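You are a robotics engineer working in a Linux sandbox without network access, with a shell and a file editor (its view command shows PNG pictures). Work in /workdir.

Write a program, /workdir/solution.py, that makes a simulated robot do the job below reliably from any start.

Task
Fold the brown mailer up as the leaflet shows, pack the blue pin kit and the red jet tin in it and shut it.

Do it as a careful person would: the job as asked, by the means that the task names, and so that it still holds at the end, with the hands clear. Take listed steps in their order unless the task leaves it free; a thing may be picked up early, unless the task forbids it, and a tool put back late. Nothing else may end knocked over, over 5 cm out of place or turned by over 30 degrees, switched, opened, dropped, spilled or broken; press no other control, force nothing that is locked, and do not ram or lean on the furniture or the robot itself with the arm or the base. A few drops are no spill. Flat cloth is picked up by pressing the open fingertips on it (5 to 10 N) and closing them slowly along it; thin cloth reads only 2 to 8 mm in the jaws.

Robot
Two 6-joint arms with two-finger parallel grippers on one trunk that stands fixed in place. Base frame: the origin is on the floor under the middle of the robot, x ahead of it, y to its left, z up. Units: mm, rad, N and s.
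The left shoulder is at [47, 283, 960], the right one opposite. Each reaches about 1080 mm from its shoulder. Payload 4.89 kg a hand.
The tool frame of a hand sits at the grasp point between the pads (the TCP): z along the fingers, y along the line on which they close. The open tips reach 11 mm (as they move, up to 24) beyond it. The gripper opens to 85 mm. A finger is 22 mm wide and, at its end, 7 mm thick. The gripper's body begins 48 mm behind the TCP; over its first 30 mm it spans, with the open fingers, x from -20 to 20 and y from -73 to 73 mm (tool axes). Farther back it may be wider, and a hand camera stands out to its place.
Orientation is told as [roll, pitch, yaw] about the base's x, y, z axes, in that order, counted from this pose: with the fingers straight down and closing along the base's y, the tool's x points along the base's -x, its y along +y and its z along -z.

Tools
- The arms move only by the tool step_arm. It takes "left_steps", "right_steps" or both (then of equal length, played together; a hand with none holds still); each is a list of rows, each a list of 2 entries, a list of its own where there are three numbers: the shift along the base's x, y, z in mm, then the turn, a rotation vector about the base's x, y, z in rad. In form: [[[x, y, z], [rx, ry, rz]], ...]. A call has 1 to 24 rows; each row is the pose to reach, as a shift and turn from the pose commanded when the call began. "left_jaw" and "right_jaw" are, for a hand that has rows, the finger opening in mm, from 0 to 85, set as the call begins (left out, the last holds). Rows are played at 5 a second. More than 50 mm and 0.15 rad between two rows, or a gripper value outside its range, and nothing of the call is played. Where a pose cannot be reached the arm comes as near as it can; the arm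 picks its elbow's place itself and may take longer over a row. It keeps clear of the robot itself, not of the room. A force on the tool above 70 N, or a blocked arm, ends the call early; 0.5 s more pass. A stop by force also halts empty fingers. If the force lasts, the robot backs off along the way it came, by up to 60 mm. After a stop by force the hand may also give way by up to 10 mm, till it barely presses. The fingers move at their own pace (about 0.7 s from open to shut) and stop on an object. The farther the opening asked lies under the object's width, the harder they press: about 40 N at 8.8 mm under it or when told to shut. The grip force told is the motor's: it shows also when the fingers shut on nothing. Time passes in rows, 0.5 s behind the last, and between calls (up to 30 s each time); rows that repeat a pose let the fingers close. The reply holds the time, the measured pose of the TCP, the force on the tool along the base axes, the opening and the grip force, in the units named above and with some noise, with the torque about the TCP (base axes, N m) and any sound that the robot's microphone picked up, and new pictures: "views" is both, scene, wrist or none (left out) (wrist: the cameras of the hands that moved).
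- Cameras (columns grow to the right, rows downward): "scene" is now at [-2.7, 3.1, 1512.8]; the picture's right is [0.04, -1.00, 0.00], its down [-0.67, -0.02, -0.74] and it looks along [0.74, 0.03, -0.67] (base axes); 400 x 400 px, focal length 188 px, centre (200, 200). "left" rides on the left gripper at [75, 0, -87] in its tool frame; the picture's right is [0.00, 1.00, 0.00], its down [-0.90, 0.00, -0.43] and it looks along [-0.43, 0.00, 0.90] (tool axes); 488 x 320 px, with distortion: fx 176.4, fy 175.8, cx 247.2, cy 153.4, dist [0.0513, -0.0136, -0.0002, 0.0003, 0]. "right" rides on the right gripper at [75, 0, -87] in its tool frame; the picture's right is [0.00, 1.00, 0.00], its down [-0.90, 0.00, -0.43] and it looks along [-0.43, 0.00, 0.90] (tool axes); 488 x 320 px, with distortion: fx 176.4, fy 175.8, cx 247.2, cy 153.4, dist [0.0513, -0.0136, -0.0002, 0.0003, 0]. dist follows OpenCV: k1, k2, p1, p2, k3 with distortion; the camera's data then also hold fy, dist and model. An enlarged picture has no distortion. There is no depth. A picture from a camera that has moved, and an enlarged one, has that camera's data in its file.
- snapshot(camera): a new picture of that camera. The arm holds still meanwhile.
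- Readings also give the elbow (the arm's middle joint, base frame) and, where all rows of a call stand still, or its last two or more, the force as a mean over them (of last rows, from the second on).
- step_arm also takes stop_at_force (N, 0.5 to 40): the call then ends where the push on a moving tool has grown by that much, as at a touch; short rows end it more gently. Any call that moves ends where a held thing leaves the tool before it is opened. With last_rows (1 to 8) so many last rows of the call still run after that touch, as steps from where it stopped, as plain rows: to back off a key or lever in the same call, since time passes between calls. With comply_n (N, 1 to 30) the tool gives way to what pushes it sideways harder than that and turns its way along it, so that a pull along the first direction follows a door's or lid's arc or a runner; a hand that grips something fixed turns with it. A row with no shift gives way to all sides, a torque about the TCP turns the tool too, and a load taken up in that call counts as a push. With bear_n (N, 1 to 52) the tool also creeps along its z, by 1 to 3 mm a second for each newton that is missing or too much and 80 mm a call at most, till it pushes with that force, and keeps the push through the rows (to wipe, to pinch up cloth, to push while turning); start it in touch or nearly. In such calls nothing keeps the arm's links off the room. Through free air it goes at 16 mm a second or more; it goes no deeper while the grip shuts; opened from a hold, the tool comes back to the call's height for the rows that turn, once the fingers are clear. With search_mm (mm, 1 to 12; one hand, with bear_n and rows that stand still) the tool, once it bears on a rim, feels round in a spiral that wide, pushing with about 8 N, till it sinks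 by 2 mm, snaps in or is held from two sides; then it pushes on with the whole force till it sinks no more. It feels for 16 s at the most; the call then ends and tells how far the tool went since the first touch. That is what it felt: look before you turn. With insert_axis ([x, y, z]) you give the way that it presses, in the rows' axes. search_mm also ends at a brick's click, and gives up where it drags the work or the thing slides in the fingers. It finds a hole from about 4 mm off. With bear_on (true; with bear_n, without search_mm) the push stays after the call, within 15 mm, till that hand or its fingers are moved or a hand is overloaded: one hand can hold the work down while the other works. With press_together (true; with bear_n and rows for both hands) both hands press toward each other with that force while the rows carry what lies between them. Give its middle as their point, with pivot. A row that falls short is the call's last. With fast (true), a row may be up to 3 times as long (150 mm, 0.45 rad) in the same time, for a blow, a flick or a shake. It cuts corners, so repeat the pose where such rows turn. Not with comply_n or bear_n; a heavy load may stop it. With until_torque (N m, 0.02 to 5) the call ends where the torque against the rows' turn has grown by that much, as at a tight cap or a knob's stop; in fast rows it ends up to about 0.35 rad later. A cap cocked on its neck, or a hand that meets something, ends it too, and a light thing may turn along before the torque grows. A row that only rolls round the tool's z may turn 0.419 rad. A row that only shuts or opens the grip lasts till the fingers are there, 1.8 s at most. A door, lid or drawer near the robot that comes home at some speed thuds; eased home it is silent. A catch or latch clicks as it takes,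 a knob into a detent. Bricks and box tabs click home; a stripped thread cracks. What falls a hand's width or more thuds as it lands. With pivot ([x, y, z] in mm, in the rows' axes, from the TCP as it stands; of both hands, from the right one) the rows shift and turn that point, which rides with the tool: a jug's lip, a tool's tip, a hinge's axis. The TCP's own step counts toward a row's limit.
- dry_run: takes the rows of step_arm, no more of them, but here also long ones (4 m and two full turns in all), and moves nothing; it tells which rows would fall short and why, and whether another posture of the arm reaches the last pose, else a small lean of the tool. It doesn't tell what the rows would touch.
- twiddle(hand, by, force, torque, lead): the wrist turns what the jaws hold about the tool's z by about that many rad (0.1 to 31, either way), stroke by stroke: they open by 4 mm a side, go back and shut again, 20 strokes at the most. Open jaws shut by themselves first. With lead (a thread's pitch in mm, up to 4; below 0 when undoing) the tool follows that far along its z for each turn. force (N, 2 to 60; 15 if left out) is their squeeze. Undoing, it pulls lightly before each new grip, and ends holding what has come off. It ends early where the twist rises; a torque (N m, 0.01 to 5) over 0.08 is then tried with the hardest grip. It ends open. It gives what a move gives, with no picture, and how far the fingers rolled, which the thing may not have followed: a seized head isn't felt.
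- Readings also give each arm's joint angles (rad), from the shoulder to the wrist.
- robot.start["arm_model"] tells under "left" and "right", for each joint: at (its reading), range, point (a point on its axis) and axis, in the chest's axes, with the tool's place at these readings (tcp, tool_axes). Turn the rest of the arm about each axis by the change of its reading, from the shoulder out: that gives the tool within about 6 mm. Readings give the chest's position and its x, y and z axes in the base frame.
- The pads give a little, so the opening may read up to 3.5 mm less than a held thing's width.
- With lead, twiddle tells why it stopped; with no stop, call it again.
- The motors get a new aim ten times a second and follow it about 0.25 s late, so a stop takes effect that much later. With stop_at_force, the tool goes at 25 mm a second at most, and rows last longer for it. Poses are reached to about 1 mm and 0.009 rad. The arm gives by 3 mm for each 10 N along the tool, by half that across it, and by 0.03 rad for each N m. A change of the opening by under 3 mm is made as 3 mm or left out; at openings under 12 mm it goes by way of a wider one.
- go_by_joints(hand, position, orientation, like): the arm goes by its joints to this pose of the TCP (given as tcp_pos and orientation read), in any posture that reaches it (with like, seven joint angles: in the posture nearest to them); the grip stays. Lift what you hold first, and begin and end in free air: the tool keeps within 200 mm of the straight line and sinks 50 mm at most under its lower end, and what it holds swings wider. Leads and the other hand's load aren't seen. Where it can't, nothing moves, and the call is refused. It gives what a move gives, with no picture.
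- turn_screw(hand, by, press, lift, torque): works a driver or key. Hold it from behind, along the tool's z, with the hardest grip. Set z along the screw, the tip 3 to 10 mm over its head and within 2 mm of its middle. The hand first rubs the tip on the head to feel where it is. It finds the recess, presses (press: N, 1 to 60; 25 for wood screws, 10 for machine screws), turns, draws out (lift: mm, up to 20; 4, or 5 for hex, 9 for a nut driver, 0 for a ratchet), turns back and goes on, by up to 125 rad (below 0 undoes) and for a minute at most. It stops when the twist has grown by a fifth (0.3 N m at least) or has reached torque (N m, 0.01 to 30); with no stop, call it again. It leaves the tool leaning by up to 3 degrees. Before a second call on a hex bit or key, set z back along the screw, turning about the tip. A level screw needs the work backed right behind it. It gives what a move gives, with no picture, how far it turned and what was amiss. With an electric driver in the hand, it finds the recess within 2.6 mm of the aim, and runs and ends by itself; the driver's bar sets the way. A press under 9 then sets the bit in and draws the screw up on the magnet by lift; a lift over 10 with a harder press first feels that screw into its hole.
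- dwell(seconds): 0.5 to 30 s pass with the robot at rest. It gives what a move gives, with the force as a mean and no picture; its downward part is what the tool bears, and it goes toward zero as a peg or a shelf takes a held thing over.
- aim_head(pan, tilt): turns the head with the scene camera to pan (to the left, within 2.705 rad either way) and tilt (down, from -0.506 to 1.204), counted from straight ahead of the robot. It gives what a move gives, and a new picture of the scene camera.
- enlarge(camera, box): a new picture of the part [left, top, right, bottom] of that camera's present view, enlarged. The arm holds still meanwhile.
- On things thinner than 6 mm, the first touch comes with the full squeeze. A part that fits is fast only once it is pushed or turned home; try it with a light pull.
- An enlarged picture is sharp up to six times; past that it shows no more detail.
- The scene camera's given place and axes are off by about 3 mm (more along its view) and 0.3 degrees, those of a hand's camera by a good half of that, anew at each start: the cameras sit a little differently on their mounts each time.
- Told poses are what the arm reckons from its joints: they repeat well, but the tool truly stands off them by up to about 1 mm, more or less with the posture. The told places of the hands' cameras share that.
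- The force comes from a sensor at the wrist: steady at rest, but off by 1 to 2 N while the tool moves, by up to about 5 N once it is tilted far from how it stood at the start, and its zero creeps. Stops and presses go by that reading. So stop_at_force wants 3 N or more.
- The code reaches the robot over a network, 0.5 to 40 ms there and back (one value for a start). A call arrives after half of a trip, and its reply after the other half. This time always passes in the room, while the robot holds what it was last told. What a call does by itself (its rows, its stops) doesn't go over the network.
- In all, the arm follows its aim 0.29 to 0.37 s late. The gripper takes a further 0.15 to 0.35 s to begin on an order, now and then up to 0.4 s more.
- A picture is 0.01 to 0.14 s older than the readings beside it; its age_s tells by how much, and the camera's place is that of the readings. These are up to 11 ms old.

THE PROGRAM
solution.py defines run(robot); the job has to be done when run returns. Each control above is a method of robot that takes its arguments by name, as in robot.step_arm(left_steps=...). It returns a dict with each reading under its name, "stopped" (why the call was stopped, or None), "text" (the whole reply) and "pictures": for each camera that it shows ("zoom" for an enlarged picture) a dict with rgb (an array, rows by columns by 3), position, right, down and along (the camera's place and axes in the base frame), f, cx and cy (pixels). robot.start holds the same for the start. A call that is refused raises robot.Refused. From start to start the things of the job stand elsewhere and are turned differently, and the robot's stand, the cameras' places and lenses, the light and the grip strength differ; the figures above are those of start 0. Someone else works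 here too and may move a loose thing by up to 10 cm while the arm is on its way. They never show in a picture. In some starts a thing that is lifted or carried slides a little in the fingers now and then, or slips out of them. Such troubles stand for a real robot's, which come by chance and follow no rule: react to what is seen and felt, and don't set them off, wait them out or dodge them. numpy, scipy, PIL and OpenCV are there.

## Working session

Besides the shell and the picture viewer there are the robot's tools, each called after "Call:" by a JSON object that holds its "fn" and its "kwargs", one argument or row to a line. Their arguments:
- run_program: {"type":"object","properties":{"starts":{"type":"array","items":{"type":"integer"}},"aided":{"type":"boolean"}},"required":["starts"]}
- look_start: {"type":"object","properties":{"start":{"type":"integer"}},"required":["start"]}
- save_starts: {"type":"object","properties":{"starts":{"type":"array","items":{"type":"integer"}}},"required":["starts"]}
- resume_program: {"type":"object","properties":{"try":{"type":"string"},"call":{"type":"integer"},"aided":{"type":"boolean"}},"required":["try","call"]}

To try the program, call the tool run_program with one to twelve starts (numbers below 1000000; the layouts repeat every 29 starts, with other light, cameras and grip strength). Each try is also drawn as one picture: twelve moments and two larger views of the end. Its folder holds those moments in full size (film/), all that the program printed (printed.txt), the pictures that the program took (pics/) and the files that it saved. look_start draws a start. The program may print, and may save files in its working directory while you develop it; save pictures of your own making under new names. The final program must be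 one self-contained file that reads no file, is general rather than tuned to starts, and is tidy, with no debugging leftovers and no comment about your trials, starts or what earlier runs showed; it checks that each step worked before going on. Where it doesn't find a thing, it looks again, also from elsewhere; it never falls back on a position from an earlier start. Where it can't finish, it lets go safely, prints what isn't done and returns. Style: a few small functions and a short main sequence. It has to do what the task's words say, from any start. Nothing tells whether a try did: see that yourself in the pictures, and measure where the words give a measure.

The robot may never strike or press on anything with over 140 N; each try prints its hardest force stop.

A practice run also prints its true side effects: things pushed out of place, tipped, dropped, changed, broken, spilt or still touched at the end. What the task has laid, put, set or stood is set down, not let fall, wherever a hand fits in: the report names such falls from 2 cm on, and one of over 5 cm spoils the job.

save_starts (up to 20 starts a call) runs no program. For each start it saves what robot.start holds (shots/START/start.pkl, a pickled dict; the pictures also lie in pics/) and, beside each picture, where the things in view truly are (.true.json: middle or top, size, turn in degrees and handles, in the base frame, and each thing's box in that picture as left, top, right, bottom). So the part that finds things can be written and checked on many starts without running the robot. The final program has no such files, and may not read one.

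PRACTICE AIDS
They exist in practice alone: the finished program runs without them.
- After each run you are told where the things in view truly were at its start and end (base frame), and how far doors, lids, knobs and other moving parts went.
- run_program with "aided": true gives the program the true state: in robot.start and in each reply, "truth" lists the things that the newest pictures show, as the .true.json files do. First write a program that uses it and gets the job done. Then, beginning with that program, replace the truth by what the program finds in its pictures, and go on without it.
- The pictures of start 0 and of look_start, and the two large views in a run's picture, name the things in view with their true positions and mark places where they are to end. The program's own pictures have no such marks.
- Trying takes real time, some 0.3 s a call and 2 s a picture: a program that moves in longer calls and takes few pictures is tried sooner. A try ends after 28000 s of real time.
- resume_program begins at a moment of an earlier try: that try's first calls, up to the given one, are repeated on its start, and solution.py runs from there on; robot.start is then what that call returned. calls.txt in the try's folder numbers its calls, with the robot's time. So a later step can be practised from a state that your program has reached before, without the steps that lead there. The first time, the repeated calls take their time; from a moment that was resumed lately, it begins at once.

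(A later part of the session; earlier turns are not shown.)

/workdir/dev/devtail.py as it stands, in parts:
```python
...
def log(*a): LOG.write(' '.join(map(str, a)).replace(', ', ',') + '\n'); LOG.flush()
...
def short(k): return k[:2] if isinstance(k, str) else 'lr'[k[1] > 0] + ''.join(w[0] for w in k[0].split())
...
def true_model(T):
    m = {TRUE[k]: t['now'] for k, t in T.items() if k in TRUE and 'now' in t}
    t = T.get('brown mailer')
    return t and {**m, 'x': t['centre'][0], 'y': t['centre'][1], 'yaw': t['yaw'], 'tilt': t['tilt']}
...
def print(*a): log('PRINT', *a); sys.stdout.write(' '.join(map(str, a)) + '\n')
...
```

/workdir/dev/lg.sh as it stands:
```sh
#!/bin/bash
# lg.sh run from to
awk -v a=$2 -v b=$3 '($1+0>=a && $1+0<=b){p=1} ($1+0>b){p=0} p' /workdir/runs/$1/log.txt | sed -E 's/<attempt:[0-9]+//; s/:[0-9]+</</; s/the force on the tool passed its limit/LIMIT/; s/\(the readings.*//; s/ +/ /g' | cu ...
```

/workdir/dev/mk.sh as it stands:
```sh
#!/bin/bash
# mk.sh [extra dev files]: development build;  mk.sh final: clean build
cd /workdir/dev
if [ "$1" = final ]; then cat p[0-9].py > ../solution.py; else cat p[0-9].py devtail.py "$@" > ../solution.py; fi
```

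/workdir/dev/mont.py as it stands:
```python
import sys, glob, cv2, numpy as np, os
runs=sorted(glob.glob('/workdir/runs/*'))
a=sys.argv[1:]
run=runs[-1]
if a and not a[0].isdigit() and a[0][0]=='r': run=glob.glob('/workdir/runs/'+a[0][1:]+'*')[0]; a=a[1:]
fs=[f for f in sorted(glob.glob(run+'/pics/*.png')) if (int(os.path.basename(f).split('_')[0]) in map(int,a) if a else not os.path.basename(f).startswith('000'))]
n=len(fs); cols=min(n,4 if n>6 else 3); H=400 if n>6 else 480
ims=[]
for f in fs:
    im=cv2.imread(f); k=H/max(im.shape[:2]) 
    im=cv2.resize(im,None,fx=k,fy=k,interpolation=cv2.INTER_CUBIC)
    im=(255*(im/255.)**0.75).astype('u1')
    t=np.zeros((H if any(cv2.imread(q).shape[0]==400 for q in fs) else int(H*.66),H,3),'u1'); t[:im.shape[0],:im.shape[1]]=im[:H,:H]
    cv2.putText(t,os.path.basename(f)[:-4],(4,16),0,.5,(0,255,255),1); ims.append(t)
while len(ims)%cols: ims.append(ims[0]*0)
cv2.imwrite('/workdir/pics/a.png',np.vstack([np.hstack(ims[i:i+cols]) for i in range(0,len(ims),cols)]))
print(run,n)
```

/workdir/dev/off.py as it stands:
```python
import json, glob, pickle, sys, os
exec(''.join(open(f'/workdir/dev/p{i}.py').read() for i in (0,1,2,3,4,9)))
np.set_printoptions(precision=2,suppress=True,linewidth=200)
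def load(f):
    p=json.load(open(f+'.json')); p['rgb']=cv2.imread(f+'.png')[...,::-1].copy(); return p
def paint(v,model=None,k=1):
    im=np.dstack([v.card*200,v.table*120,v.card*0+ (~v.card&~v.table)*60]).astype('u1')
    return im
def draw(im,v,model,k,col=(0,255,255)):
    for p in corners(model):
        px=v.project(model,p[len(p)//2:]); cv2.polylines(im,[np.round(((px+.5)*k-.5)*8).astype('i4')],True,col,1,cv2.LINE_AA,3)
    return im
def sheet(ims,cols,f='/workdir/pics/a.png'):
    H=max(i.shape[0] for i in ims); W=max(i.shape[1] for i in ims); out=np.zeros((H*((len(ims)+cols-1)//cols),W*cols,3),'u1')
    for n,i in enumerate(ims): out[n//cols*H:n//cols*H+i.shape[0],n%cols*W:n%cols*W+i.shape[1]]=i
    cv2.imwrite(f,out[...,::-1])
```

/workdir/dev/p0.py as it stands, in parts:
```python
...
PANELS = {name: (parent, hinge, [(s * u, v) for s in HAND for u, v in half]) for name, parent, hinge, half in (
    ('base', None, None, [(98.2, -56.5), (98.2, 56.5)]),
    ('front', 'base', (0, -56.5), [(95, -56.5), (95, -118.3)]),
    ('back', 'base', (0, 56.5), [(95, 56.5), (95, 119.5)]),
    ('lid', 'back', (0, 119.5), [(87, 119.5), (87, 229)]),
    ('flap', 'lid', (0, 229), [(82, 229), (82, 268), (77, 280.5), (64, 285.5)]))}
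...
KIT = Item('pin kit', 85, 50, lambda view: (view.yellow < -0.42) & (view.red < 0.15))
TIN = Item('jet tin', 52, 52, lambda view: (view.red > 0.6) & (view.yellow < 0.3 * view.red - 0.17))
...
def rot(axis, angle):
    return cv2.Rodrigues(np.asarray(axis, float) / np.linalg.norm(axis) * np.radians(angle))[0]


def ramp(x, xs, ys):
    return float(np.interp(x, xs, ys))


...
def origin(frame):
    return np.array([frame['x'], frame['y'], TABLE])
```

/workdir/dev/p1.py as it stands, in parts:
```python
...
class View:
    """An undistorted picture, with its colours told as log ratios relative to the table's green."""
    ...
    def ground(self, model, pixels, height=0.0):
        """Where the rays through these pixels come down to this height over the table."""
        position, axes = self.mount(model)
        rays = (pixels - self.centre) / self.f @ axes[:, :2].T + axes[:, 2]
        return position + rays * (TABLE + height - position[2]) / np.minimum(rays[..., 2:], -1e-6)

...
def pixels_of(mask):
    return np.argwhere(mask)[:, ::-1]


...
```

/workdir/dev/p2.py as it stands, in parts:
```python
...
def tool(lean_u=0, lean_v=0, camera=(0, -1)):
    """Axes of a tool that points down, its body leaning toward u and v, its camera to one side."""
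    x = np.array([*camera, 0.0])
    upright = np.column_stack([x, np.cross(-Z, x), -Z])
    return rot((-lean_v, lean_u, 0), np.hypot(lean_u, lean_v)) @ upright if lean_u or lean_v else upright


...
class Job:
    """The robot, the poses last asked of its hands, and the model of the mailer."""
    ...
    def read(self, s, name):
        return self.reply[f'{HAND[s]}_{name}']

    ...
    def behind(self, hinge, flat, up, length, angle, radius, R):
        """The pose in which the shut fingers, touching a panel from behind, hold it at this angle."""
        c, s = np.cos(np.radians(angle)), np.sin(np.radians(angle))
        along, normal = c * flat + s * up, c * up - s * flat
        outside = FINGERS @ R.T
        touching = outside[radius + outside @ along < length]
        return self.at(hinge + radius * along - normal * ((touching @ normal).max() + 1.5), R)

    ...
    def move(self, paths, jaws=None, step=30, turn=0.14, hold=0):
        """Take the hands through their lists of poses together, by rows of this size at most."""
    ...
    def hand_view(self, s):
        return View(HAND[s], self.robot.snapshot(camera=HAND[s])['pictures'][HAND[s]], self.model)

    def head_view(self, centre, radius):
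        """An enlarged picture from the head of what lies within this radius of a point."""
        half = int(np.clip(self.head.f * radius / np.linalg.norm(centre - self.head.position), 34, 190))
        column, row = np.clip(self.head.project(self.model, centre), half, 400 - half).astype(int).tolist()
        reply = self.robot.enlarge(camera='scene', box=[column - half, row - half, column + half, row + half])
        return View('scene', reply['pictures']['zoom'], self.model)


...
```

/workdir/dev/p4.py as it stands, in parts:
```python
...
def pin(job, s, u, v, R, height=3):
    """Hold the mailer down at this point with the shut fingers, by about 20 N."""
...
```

```bash
cd /workdir/dev && cat > res.py <<'E'
# res.py run looknumber > header for a resumed driver
import sys, pickle
m=pickle.load(open(f'/workdir/runs/{sys.argv[1]}/look{int(sys.argv[2]):03d}.pkl','rb'))['after']
print('MODEL =',{k:round(float(v),3) for k,v in m.items()})
print('''def resumed(robot):
    job = Job(robot); job.model = dict(MODEL)
    job.head = View('scene', robot.snapshot(camera='scene')['pictures']['scene'], job.model)
    return job
def stepwise(job, test, views=None):
    real_play = job.play
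    def play(rows, jaws, **o):
        if o or not test(rows): return real_play(rows, jaws, **o)
        for i in range(len(next(iter(rows.values())))):
            st = real_play({s: p[i:i + 1] for s, p in rows.items()}, jaws)
            T = true_model(job.robot.truth); log('    T', T['x'], T['y'], T['yaw'], T['tilt'], *[f'{short(k)}={T[k]:.0f}' for k in PANELS if k in T and abs(T[k]) > 2])
            if st: return st
    job.play = play''')
E
python3 res.py 034_start42 36 > d4.py; cat >> d4.py <<'E'
def dev_run(robot):
    job = resumed(robot)
    pin(job, -1, -5, 22, tool(-35, 10))
    def push(angle):
        R = tool(ramp(angle, [0, 60, 130], [10, 25, 35]), ramp(angle, [0, 60, 130], [-50, -40, -5]))
        return job.behind((30, -56.5, 1.5), -V, Z, 62, angle, ramp(angle, [0, 60], [57, 46]), R)
    p, R = push(-8)
    toward = rot(Z, job.model['yaw']) @ -V
    job.move({1: [(p + 45 * toward + z * Z, R) for z in (150, 20)] + [(p + 30 * toward, R), (p, R)]}, step=35)
    job.move({1: [push(a) for a in (*range(0, 41, 5), *range(50, 101, 10))]})
    stepwise(job, lambda rows: True)
    for a in range(105, 161, 4):
        job.move({1: [push(a)]})
        if a % 8 == 1 and a > 120: job.head_view(origin(job.model) + 40 * Z, 150); job.hand_view(-1)
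        if np.linalg.norm(job.read(-1, 'wrist_force')) > 40: break
    job.head_view(origin(job.model) + 40 * Z, 150); job.hand_view(-1); job.hand_view(1)
E
./mk.sh d4.py
```

```text
(no output)
```

Call:
{"fn": "resume_program", "kwargs": {
  "try": "runs/034_start42",
  "call": 39,
  "aided": true
}}

```text
start 42: the program ran to its end; ended at 81 s after 33 calls; force stops 0; side effects: spares box is still touched; spares box front is still touched; picture: runs/035_start42/film.png
truly, at the start (base frame, mm): brown mailer middle [774.0, -65.0, 741.0], turned -33.0 degrees; blue pin kit middle [731.0, 213.0, 749.0], turned 99.0 degrees; brown mailer inside top [776.0, -62.0, 743.0], turned -33.0 degrees; red jet tin middle [807.0, -281.0, 749.0], turned -38.0 degrees; brown mailer front wall middle [726.0, -138.0, 741.0], turned to 0.0 degrees (shut 90.0, open 0.0); brown mailer right front ear middle [826.0, -203.0, 741.0], turned to -0.0 degrees (shut 90.0, open 0.0); brown mailer left front ear middle [626.0, -72.0, 741.0], turned to -0.0 degrees (shut 90.0, open 0.0); brown mailer left inner wall middle [608.0, 44.0, 741.0], turned to 0.0 degrees (shut 90.0, open 0.0); brown mailer right outer wall middle [882.0, -137.0, 741.0], turned to -0.0 degrees (shut 90.0, open 0.0); brown mailer left back ear middle [721.0, 73.0, 741.0], turned to 0.0 degrees (shut 90.0, open 0.0); brown mailer left lid wing middle [778.0, 142.0, 741.0], turned to 0.0 degrees (shut 90.0, open 0.0); brown mailer left wall top middle [636.0, 26.0, 741.0], turned to -0.0 degrees (shut 90.0, open 0.0); brown mailer right wall top middle [912.0, -156.0, 741.0], turned to 0.0 degrees (shut 90.0, open 0.0); brown mailer right inner wall middle [940.0, -175.0, 741.0],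 turned to 0.0 degrees (shut 90.0, open 0.0); brown mailer left outer wall middle [665.0, 6.0, 741.0], turned to -0.0 degrees (shut 90.0, open 0.0); brown mailer right back ear middle [922.0, -59.0, 741.0], turned to 0.0 degrees (shut 90.0, open 0.0)
truly, at the end (base frame, mm): brown mailer middle [686.0, -1.0, 741.0], turned -88.0 degrees; blue pin kit middle [777.0, 353.0, 749.0], turned 99.0 degrees; brown mailer inside top [690.0, -1.0, 743.0], turned -88.0 degrees; red jet tin middle [807.0, -281.0, 749.0], turned -38.0 degrees; brown mailer front wall middle [656.0, -3.0, 758.0], turned to 147.6 degrees (shut 90.0, open 0.0); brown mailer back wall middle [774.0, 2.0, 741.0], turned to 0.0 degrees (shut 90.0, open 0.0); brown mailer right front ear middle [653.0, -120.0, 768.0], turned to -28.7 degrees (shut 90.0, open 0.0); brown mailer right outer wall middle [691.0, -131.0, 742.0], turned to 0.1 degrees (shut 90.0, open 0.0); brown mailer left outer wall middle [681.0, 128.0, 742.0], turned to 0.1 degrees (shut 90.0, open 0.0); brown mailer left front ear middle [644.0, 114.0, 768.0], turned to -28.7 degrees (shut 90.0, open 0.0); brown mailer left back ear middle [768.0, 122.0, 742.0], turned to 0.1 degrees (shut 90.0, open 0.0); brown mailer right wall top middle [693.0, -166.0, 742.0], turned to 0.0 degrees (shut 90.0, open 0.0); brown mailer right back ear middle [777.0, -118.0, 742.0], turned to 0.0 degrees (shut 90.0, open 0.0); brown mailer lid middle [861.0, 5.0, 742.0], turned to 0.0 degrees (shut 90.0, open 0.0); brown mailer left wall top middle [680.0, 163.0, 742.0], turned to 0.0 degrees (shut 90.0, open 0.0); brown mailer right inner wall middle [694.0, -200.0, 742.0], turned to -0.0 degrees (shut 90.0, open 0.0)
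truly, parts that move: brown mailer front wall turns from 90 (shut) to 0 (open) degrees: 0 at the start, 0 to 147.6 on the way, 147.6 at the end; brown mailer right front ear turns from 90 (shut) to 0 (open) degrees: -0 at the start, -28.7 to -0 on the way, -28.7 at the end; brown mailer left front ear turns from 90 (shut) to 0 (open) degrees: -0 at the start, -28.7 to -0 on the way, -28.7 at the end; brown mailer left inner wall turns from 90 (shut) to 0 (open) degrees: 0 at the start, 0 to 0 on the way, 0 at the end; brown mailer right outer wall turns from 90 (shut) to 0 (open) degrees: -0 at the start, -0 to 0.6 on the way, 0.1 at the end; brown mailer left back ear turns from 90 (shut) to 0 (open) degrees: 0 at the start, 0 to 0.1 on the way, 0.1 at the end; brown mailer left lid wing turns from 90 (shut) to 0 (open) degrees: 0 at the start, 0 to 0 on the way, 0 at the end; brown mailer left wall top turns from 90 (shut) to 0 (open) degrees: -0 at the start, -0 to -0 on the way, 0 at the end
```

```bash
cd /workdir && dev/lg.sh 035_start42 5 99; cd dev; python3 mont.py r035
```

```text
5 64 dev_run:1003 L[1,-5,16] r[29.5,-109.9,-29.1]w0 
6 67 dev_run:1004 L[2,2,16] r[29.8,-61.4,49.2]w0 
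7 68 dev_run:1007 L[2,2,14] r[29.5,-57.0,49.4]w0 
 T 686.0 -1.0 -88.0 0 fr=101
8 69 dev_run:1007 L[2,2,15] r[29.6,-53.7,49.5]w0 
 T 686.0 -1.0 -88.0 0 fr=104
9 70 dev_run:1007 L[3,2,14] r[29.5,-50.4,49.1]w0 
 T 686.0 -1.0 -88.0 0 fr=108
10 71 dev_run:1007 L[2,2,15] r[29.5,-47.4,48.9]w0 
 T 686.0 -1.0 -88.0 0 fr=112
11 72 dev_run:1007 L[3,3,15] r[29.9,-44.0,48.5]w0 
 T 686.0 -1.0 -88.0 0 fr=116
14 73 dev_run:1007 L[2,2,14] r[29.9,-40.5,47.1]w0 
 T 686.0 -1.0 -88.0 0 fr=120
15 74 dev_run:1007 L[2,2,14] r[29.7,-37.3,45.6]w0 
 T 686.0 -1.0 -88.0 0 fr=124
18 75 dev_run:1007 L[2,2,14] r[30.0,-34.4,44.1]w0 
 T 686.0 -1.0 -88.0 0 fr=128
19 76 dev_run:1007 L[2,2,15] r[30.0,-30.8,42.5]w0 
 T 686.0 -1.0 -88.0 0 fr=132
22 77 dev_run:1007 L[3,3,14] r[30.0,-28.4,40.4]w0R[-1,-4,3] 
 T 686.0 -1.0 -88.0 0 fr=136
23 78 dev_run:1007 L[2,3,14] r[29.9,-26.2,38.5]w0R[-1,-5,3] 
 T 686.0 -1.0 -88.0 0 fr=138 rfe=-6 lfe=-6
26 79 dev_run:1007 L[2,3,14] r[30.0,-23.8,36.4]w0R[0,-8,5] 
 T 686.0 -1.0 -88.0 0 fr=141 rfe=-12 lfe=-12
27 80 dev_run:1007 L[2,4,14] r[29.8,-21.8,34.1]w0R[1,-8,7] 
 T 686.0 -1.0 -88.0 0 fr=144 rfe=-20 lfe=-20
30 81 dev_run:1007 L[2,4,14] r[29.7,-19.6,31.7]w0R[1,-10,8] 
 T 686.0 -1.0 -88.0 0 fr=148 rfe=-28 lfe=-28
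END real 76 s 602.5
/workdir/runs/035_start42 15
```

```bash
cd /workdir && grep LOOK runs/034_start45/log.txt | tail -7 | cut -c1-200; n=$(grep LOOK runs/034_start45/log.txt | tail -4 | head -1 | cut -d' ' -f1); dev/lg.sh 034_start45 $((n-16)) $((n+24)) 120 | grep -v LOOK; grep -h LOOK runs/03[34]*/log.txt | grep -E " ro=4" | grep -v "lo=" | grep -o "ba=.*" | awk '{print $1,$2,$5,$6,$7}' | head -20
```

```text
92 LOOK [81.7,0.1,-0.5] m389 cpu2 err [-1.8,0.1,0.5] fr=90/84 ba=80/80 li=-29/-30 rfe=-11/-10 rbe=-10/-10 lfe=-10/-10 lbe=-13/-13
109 LOOK [84.0,1.5,2.3] m409 cpu1 err [-1.5,-0.5,0.3] fr=79/76 ba=78/78 li=-30/-31 rfe=86/89 rbe=80/79 lfe=-10/-10 lbe=-13/-13
126 LOOK [85.8,0.4,-0.4] m428 cpu1 err [-1.7,0.4,0.6] fr=78/77 ba=78/79 li=-31/-32 rfe=86/89 rbe=80/79 lfe=88/90 lbe=81/80
146 LOOK [84.4,-0.2,-0.0] m397 cpu2 err [-2.1,-0.2,-0.0] fr=85/85 ba=82/82 li=2/2 rfe=86/89 rbe=80/79 ro=47/47 rt=40/31 ri=5/14 lfe=89/90 lbe=82/80
180 LOOK [83.2,0.0,0.1] m389 cpu1 err [-2.3,0.0,0.1] fr=86/85 ba=81/82 li=2/1 rfe=80/89 rbe=75/80 ro=49/51 rt=45/38 ri=59/67 lfe=91/90 lbe=82/80
215 LOOK [81.7,-0.3,0.1] m380 cpu1 err [-1.8,0.7,0.1] fr=86/85 ba=80/80 li=-1/-0 rfe=78/89 rbe=74/79 ro=48/51 rt=53/37 ri=50/67 lfe=92/90 lbe=82/80
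249 LOOK [79.7,0.9,0.2] m394 cpu1 err [-1.8,-0.1,0.2] fr=86/85 ba=81/82 li=1/0 rfe=78/89 rbe=74/80 ro=48/52 rt=45/34 ri=58/69 lfe=93/90 lbe=83/80
130 284 raise_side:677 l[-34.7,-56.0,31.9]w3 
131 288 nudge_lid<raise_side:679 r[67.9,173.0,143.4]w0R[5,3,3] 
132 293 nudge_lid<raise_side:679 r[66.4,27.6,186.5]w0 
133 296 nudge_lid<raise_side:679 r[190.2,40.0,189.1]w0 
134 298 raise_side:680 r[255.2,0.3,29.5]w0 
 MOVED brown mailer [636.0,0.0,743.0] [637.0,2.0,759.0] -90.0 10
135 300 raise_side:681 l[-41.1,-56.4,42.5]w3 
136 302 raise_side:682 r[211.0,0.4,8.0]w0 
 MOVED brown mailer [637.0,2.0,759.0] [637.0,0.0,743.0] -90.0 1
137 304 raise_side:683 l[-34.7,-56.4,32.9]w3 r[209.6,-0.0,19.1]w0 
138 307 raise_side:684 r[115.5,-0.8,112.4]w0 
139 310 raise_side:685 r[51.2,-0.1,64.4]w0 
140 313 raise_side:686 r[190.2,-0.0,139.9]w0 
141 315 set_jaw<let_go:379 l[-34.5,-56.5,32.1]w20 
142 317 let_go<raise_side:687 l[-34.4,-56.7,111.9]w20 
143 320 stand_back<look:426 l[-214.7,17.7,200.4]w0 r[214.9,21.1,200.0]w0 
147 324 take_wall<roll_side:697 l[-35.4,-63.8,83.1]w40 
148 330 feel<descend:370 l[-35.5,-58.9,33.1]w40 
149 332 set_jaw<take_wall:586 l[-34.9,-58.8,31.5]w3 
150 333 roll_side:698 l[-34.7,-56.5,31.7]w3 
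151 337 nudge_lid<roll_side:699 r[66.4,151.4,162.5]w0 
152 340 nudge_lid<roll_side:699 r[66.4,62.4,190.2]w0 
153 344 nudge_lid<roll_side:699 r[190.3,40.3,189.3]w0 
154 346 roll_side:700 r[174.9,-0.2,49.7]w0 
155 347 roll_side:701 r[153.3,-0.2,56.1]w62 
156 351 roll_side:702 r[85.4,0.3,65.3]w62 
157 352 roll_side:703 r[81.5,0.4,44.2]w62 
158 354 roll_side:705 r[81.9,0.9,41.2]w55 
159 355 roll_side:705 r[81.5,0.3,36.0]w47R[-1,1,4] 
160 356 roll_side:705 r[83.3,0.2,28.4]w40 
161 358 roll_side:705 r[84.6,0.0,20.0]w35 
162 359 roll_side:705 r[86.7,0.0,11.8]w29 
163 361 roll_side:708 r[88.5,-0.0,12.8]w21 
164 363 roll_side:708 r[92.6,-0.0,11.8]w14 stopped in row 4 (right hand): the held thing left the tool
165 364 roll_side:708 r[92.6,-0.0,11.8]w14 
166 366 roll_side:708 r[94.7,0.3,11.6]w9 
167 367 roll_side:708 r[95.0,0.8,12.4]w10R[2,0,4] 
168 369 roll_side:708 r[95.2,0.1,11.7]w9 
169 371 set_jaw<let_go:379 r[95.0,0.1,12.1]w20 
170 372 let_go<roll_side:709 r[95.6,-0.3,89.9]w20 
ba=69/68 li=-2/-2 ro=46/46 rt=40/29 ri=7/19
ba=83/82 li=-0/0 ro=47/50 rt=75/49 ri=9/50
ba=80/80 li=-0/-0 ro=47/50 rt=76/49 ri=9/50
ba=81/81 li=1/0 ro=47/50 rt=76/49 ri=9/50
ba=71/70 li=-2/-2 ro=47/47 rt=38/30 ri=5/14
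ba=69/69 li=1/0 ro=47/46 rt=41/29 ri=6/19
ba=69/68 li=-0/-0 ro=47/47 rt=40/28 ri=6/18
ba=82/82 li=2/2 ro=47/47 rt=40/31 ri=5/14
ba=81/82 li=2/1 ro=49/51 rt=45/38 ri=59/67
ba=80/80 li=-1/-0 ro=48/51 rt=53/37 ri=50/67
ba=81/82 li=1/0 ro=48/52 rt=45/34 ri=58/69
ba=82/82 li=3/2 ro=47/47 rt=40/36 ri=5/9
ba=81/82 li=2/1 ro=49/51 rt=51/42 ri=57/64
ba=82/82 li=2/1 ro=49/51 rt=42/40 ri=66/67
```

```bash
cd /workdir && dev/lg.sh 034_start45 171 177 120; for r in 034_start43 034_start47 033_start2 033_start19 034_start45; do echo $r; grep -E "roll_side:(71[0-2])|LOOK" runs/$r/log.txt | grep -E "heard|R\[|L\[| ro=" | sed -E 's/<attempt:[0-9]+//; s/m[0-9]+ cpu.*\] fr/fr/; s/ [lr][fb]e=[-0-9]*\// e/g' | cut -c1-170 | head -14; done
```

```text
171 374 roll_side:710 r[90.7,-0.4,90.0]w0 
172 374 roll_side:711 r[90.4,0.2,73.7]w0 
173 377 roll_side:712 r[88.5,-0.1,68.1]w0R[-2,-4,20] 
174 378 roll_side:713 r[90.6,-0.1,100.1]w0 
175 380 set_jaw<let_go:379 l[-34.4,-56.5,32.2]w24 
176 382 let_go<roll_side:714 l[-35.5,-58.3,111.0]w24 
177 385 stand_back<look:426 l[-214.9,20.0,199.7]w0 r[215.2,19.8,200.5]w0 
034_start43
156 LOOK [93.0,2.1,3.7] fr=84/85 ba=69/68 li=-0/-0 e88 e80 ro=47/47 rt=40/28 ri=6/18 e87 e80
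183 390 roll_side:712  r[88.6,0.5,64.5]w0R[-3,-2,11]  heard: click,click
190 LOOK [92.2,2.6,3.6] fr=89/89 ba=87/88 li=4/2 e90 e90 ro=89/90 rt=81/80 ri=97/99 e87 e80
207 LOOK [92.4,3.2,3.7] fr=90/90 ba=87/88 li=4/2 e90 e90 ro=89/90 rt=79/80 ri=97/99 e87 e84 lo=47/47 lt=41/42 li=3/1
234 488 roll_side:712 l[-89.0,-0.5,65.7]w0L[1,-3,15]  
241 LOOK [92.2,3.2,3.6] fr=89/89 ba=88/88 li=4/2 e90 e90 ro=90/90 rt=78/80 ri=98/99 e90 e90 lo=113/90 lt=82/85 li=97/95
258 LOOK [92.2,3.1,3.6] fr=89/89 ba=88/89 li=4/2 e90 e90 ro=90/90 rt=77/80 ri=98/99 e90 e90 lo=117/90 lt=82/85 li=97/95
266 LOOK [91.0,18.6,2.5] fr=88/89 ba=88/89 li=3/2 e90 e90 ro=89/90 rt=76/80 ri=98/99 e90 e90 lo=117/90 lt=82/85 li=97/95
274 LOOK [90.8,28.0,2.0] fr=87/89 ba=89/89 li=3/2 e90 e90 ro=89/90 rt=75/80 ri=98/99 e90 e90 lo=118/90 lt=82/85 li=97/95
282 LOOK [90.9,28.8,2.0] fr=88/89 ba=89/89 li=3/2 e90 e90 ro=89/90 rt=74/80 ri=98/99 e90 e90 lo=119/90 lt=82/85 li=97/95
290 LOOK [90.7,28.5,2.0] fr=87/89 ba=88/89 li=3/2 e90 e90 ro=89/90 rt=73/80 ri=98/99 e90 e90 lo=121/90 lt=82/85 li=97/95
298 LOOK [90.7,28.6,1.9] fr=87/89 ba=89/89 li=3/2 e90 e90 ro=89/90 rt=73/80 ri=98/99 e90 e90 lo=122/90 lt=82/85 li=97/95
306 LOOK [90.8,28.7,1.9] fr=87/89 ba=89/89 li=3/2 e90 e90 ro=89/90 rt=72/80 ri=98/99 e90 e90 lo=123/90 lt=82/85 li=97/95
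314 LOOK [90.7,28.7,1.9] fr=88/89 ba=89/89 li=3/2 e90 e90 ro=89/90 rt=71/80 ri=98/99 e90 e90 lo=124/90 lt=82/85 li=97/95
034_start47
127 LOOK [95.7,-2.7,0.9] fr=86/84 ba=82/82 li=3/2 e87 e81 ro=47/47 rt=40/36 ri=5/9 e89 e79
153 352 roll_side:712  r[88.8,-0.0,67.7]w0R[-1,-4,18] 
160 LOOK [95.7,-2.4,0.8] fr=86/84 ba=81/82 li=2/1 e87 e81 ro=49/51 rt=51/42 ri=57/64 e89 e79
187 418 roll_side:712  r[88.2,-0.1,67.5]w0R[-2,-3,18] 
194 LOOK [95.9,-3.1,0.8] fr=86/84 ba=82/82 li=2/1 e87 e81 ro=49/51 rt=42/40 ri=66/67 e89 e79
222 483 roll_side:712  r[89.3,0.2,65.3]w0R[0,-3,13]  heard: click,click
229 LOOK [95.7,-2.8,0.7] fr=89/89 ba=87/88 li=3/2 e90 e90 ro=89/90 rt=81/80 ri=97/99 e89 e79
246 LOOK [96.5,-2.2,0.7] fr=90/90 ba=88/88 li=2/1 e90 e90 ro=89/90 rt=79/80 ri=97/99 e90 e84 lo=47/47 lt=41/41 li=2/1
272 585 roll_side:712 l[-89.0,0.3,65.3]w0L[1,-4,12]   heard: click,click
279 LOOK [96.9,-3.3,0.5] fr=89/89 ba=89/89 li=3/2 e90 e90 ro=89/90 rt=77/80 ri=98/99 e90 e90 lo=122/90 lt=82/86 li=97/94
296 LOOK [96.8,-3.6,0.6] fr=89/89 ba=89/89 li=3/2 e90 e90 ro=89/90 rt=76/80 ri=98/99 e90 e90 lo=124/90 lt=82/86 li=97/94
304 LOOK [97.3,5.4,-0.2] fr=90/89 ba=89/89 li=2/2 e90 e90 ro=89/90 rt=75/80 ri=98/99 e90 e90 lo=124/90 lt=82/86 li=97/94
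312 LOOK [97.5,5.5,-0.2] fr=89/89 ba=89/89 li=2/2 e90 e90 ro=89/90 rt=74/80 ri=98/99 e90 e90 lo=124/90 lt=82/86 li=97/94
320 LOOK [97.4,5.6,-0.2] fr=89/89 ba=89/89 li=3/2 e90 e90 ro=89/90 rt=74/80 ri=98/99 e90 e90 lo=124/90 lt=82/86 li=97/94
033_start2
109 LOOK [87.4,-3.4,0.4] fr=86/85 ba=69/69 li=1/0 e90 e87 ro=47/46 rt=41/29 ri=6/19 e89 e80
135 318 roll_side:710  r[87.8,0.7,64.5]w0R[-2,-1,11]  heard: click,click
142 LOOK [86.5,-1.6,0.3] fr=91/89 ba=88/88 li=2/2 e90 e90 ro=89/90 rt=81/80 ri=97/99 e89 e80
159 LOOK [85.6,-1.5,0.6] fr=91/90 ba=89/88 li=1/2 e90 e90 ro=89/90 rt=79/80 ri=97/99 e89 e84 lo=48/47 lt=40/42 li=2/1
185 417 roll_side:710 l[-89.9,-0.5,65.3]w0L[1,-3,15]   heard: click,click
192 LOOK [84.3,-1.7,1.0] fr=90/89 ba=89/88 li=1/1 e90 e90 ro=89/90 rt=77/80 ri=97/99 e90 e90 lo=90/90 lt=82/86 li=97/93
209 LOOK [84.3,-1.6,1.1] fr=89/89 ba=89/89 li=1/1 e90 e90 ro=89/90 rt=76/80 ri=97/99 e90 e90 lo=90/90 lt=81/86 li=97/93
217 LOOK [84.4,-1.6,1.1] fr=89/89 ba=89/89 li=1/1 e90 e90 ro=89/90 rt=75/80 ri=97/99 e90 e90 lo=90/90 lt=81/86 li=97/93
235 LOOK [84.4,-1.7,1.0] fr=90/89 ba=89/89 li=1/1 e90 e90 ro=89/90 rt=74/80 ri=98/99 e90 e90 lo=90/90 lt=80/86 li=97/93
249 LOOK [83.1,-2.3,1.0] fr=89/89 ba=90/90 li=-1/-1 e90 e90 rw=93/92 ro=90/90 rt=72/80 ri=98/99 e90 e90 lo=89/90 lt=79/86 li=96/93
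263 LOOK [80.8,-3.4,1.5] fr=89/89 ba=90/90 li=-1/-1 e90 e90 rw=93/92 ro=90/90 rt=71/80 ri=98/99 e90 e90 lw=90/90 lo=90/90 lt=77/86 li=96/93
279 LOOK [82.2,-3.6,1.8] fr=91/90 ba=89/90 li=3/2 fl=47/47 e90 e90 rw=93/92 ro=90/90 rt=70/80 ri=98/99 e90 e90 lw=90/90 lo=90/90 lt=76/86 li=96/93
299 LOOK [84.2,-3.5,2.0] fr=89/89 ba=91/90 li=98/91 fl=86/88 e90 e90 rw=93/92 ro=90/90 rt=68/80 ri=98/99 e90 e90 lw=85/90 lo=90/90 lt=75/86 li=96/93
033_start19
174 LOOK [91.5,-9.5,-6.1] fr=85/84 ba=71/70 li=-2/-2 e87 e85 ro=47/47 rt=38/30 ri=5/14 e90 e87
200 435 roll_side:710  r[90.2,0.3,65.9]w0R[0,-1,10] 
207 LOOK [91.4,-9.4,-6.1] fr=90/89 ba=88/88 li=2/1 e90 e90 ro=89/90 rt=80/80 ri=97/100 e90 e87
224 LOOK [91.4,-8.6,-6.2] fr=89/90 ba=88/88 li=2/1 e90 e90 ro=89/90 rt=78/80 ri=98/100 e90 e87 lo=47/47 lt=42/42 li=3/1
259 LOOK [-125.0,-295.0,-168.2] fr=89/89 ba=88/88 li=2/-3 e90 e90 ro=89/90 rt=78/80 ri=98/100 e89 e89 lo=47/89 lt=42/79 li=3/90
034_start45
146 LOOK [84.4,-0.2,-0.0] fr=85/85 ba=82/82 li=2/2 e89 e79 ro=47/47 rt=40/31 ri=5/14 e90 e80
173 377 roll_side:712  r[88.5,-0.1,68.1]w0R[-2,-4,20] 
180 LOOK [83.2,0.0,0.1] fr=86/85 ba=81/82 li=2/1 e89 e80 ro=49/51 rt=45/38 ri=59/67 e90 e80
208 443 roll_side:712  r[88.5,-0.2,68.4]w0R[-2,-4,23] 
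215 LOOK [81.7,-0.3,0.1] fr=86/85 ba=80/80 li=-1/-0 e89 e79 ro=48/51 rt=53/37 ri=50/67 e90 e80
242 507 roll_side:712  r[88.8,0.8,68.2]w0R[-2,-5,22] 
249 LOOK [79.7,0.9,0.2] fr=86/85 ba=81/82 li=1/0 e89 e80 ro=48/52 rt=45/34 ri=58/69 e90 e80
```

```bash
cd /workdir/dev && cat >> off.py <<'E'
def looks(run): return sorted(glob.glob(f'/workdir/runs/{run}/look*.pkl'))
def views_of(f):
    """the three pictures of a look"""
    d=pickle.load(open(f,'rb')); run=os.path.dirname(f)
    allp=sorted(p[:-4] for p in glob.glob(run+'/pics/*.png'))
    idx=int(os.path.basename(f)[4:7]); k=[os.path.basename(x) for x in looks(os.path.basename(run))].index(os.path.basename(f))
    trip=[allp[i:i+3] for i in range(len(allp)-2) if [p.split('_')[-1] for p in allp[i:i+3]]==['zoom','right','left'] and int(os.path.basename(allp[i+2])[:3])-int(os.path.basename(allp[i])[:3])==2]
    ps=[load(p) for p in trip[k]]
    return d,ps,[View(c,p,d['before']) for c,p in zip(('scene','right','left'),ps)]
E
cat > t2.py <<'E'
from off import *
ims=[]
for run,ns in (('033_start2',(209,217,235)),('034_start43',(258,266,274)),('034_start47',(296,304))):
  for n in ns:
    d,ps,vs=views_of(f'/workdir/runs/{run}/look{n:03d}.pkl'); m=d['after']; T=d['truth']
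    for item,nm in ((KIT,'blue pin kit'),(TIN,'red jet tin')):
        tu=(np.array(T[nm]['centre'])-origin(m))@rot(Z,m['yaw']); out=[]
        if abs(tu[0])>100: continue
        for v in vs:
            u,w,_=((v.ground(m,pixels_of(item.colour(v)),21)-origin(m))@rot(Z,m['yaw'])).T; u=u[(abs(u)<90)&(abs(w)<56)]
            out.append((len(u),np.percentile(u,[3,97]).round() if len(u) else None))
        print(run,n,item.name,tu[:2].round(),out)
    if n in (235,274): ims+=[cv2.resize(ps[0]['rgb'][120:280,120:280],None,fx=2.5,fy=2.5,interpolation=2)]+[cv2.resize(p['rgb'][30:190,164:324],None,fx=2.5,fy=2.5,interpolation=2) for p in ps[1:]]
sheet(ims,3)
E
python3 t2.py; cd ..; dev/lg.sh 034_start45 93 106 120
```

```text
033_start2 209 pin kit [-12.   4.] [(158, array([-40.,   9.])), (214, array([-18.,  28.])), (33, array([-25.,  11.]))]
033_start2 217 pin kit [-46.   6.] [(152, array([-75., -25.])), (162, array([-53.,  -6.])), (0, None)]
033_start2 235 pin kit [-48.   6.] [(157, array([-75., -25.])), (129, array([-58.,  -7.])), (0, None)]
033_start2 235 jet tin [19. -0.] [(48, array([-8., 40.])), (23, array([-72.,  32.])), (90, array([-21.,  12.]))]
034_start43 258 pin kit [-12.   3.] [(36, array([-37.,  10.])), (188, array([ 8., 28.])), (11, array([-24.,  -5.]))]
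034_start43 266 pin kit [-32.   2.] [(42, array([-58., -10.])), (174, array([-10.,  11.])), (3, array([-25., -15.]))]
034_start43 274 pin kit [-39.   3.] [(42, array([-62., -16.])), (167, array([-25.,   3.])), (2, array([-24., -21.]))]
034_start47 296 pin kit [-13.   1.] [(119, array([-36.,  13.])), (158, array([ 6., 27.])), (6, array([-24., -14.]))]
034_start47 304 pin kit [-38.   2.] [(111, array([-61., -12.])), (170, array([-12.,   5.])), (0, None)]
93 174 fold_ears:642 l[-129.7,-29.7,130.0]w0 r[175.2,0.5,130.0]w0 
94 176 pin<fold_ears:643 l[-14.7,0.4,48.3]w0 
95 180 feel<descend:370 l[-14.9,0.6,10.4]w0 
96 182 pin<fold_ears:643 l[-14.9,0.3,2.9]w0L[-2,-4,22] 
97 185 fold_ears:645 L[-2,-4,23] r[106.1,-112.9,22.4]w0 
98 189 fold_ears:646 L[-2,-4,22] r[69.0,-33.1,22.6]w0 
99 195 wait<fold_ears:647 L[-2,-4,22] 
100 198 fold_ears:648 L[-2,-4,22] r[175.3,-19.9,100.1]w0 
101 201 fold_ears:645 L[-5,-1,22] r[108.5,113.3,23.6]w0R[6,3,3] 
102 206 fold_ears:646 L[-4,0,21] r[69.3,33.0,22.8]w0 
103 211 wait<fold_ears:647 L[-4,0,21] 
104 214 fold_ears:648 L[-4,0,21] r[175.3,19.8,100.4]w0 
105 216 fold_ears:649 l[-14.7,0.4,103.5]w0 
106 219 stand_back<look:426 l[-215.0,18.5,200.1]w0 r[215.5,23.0,199.9]w0 
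```

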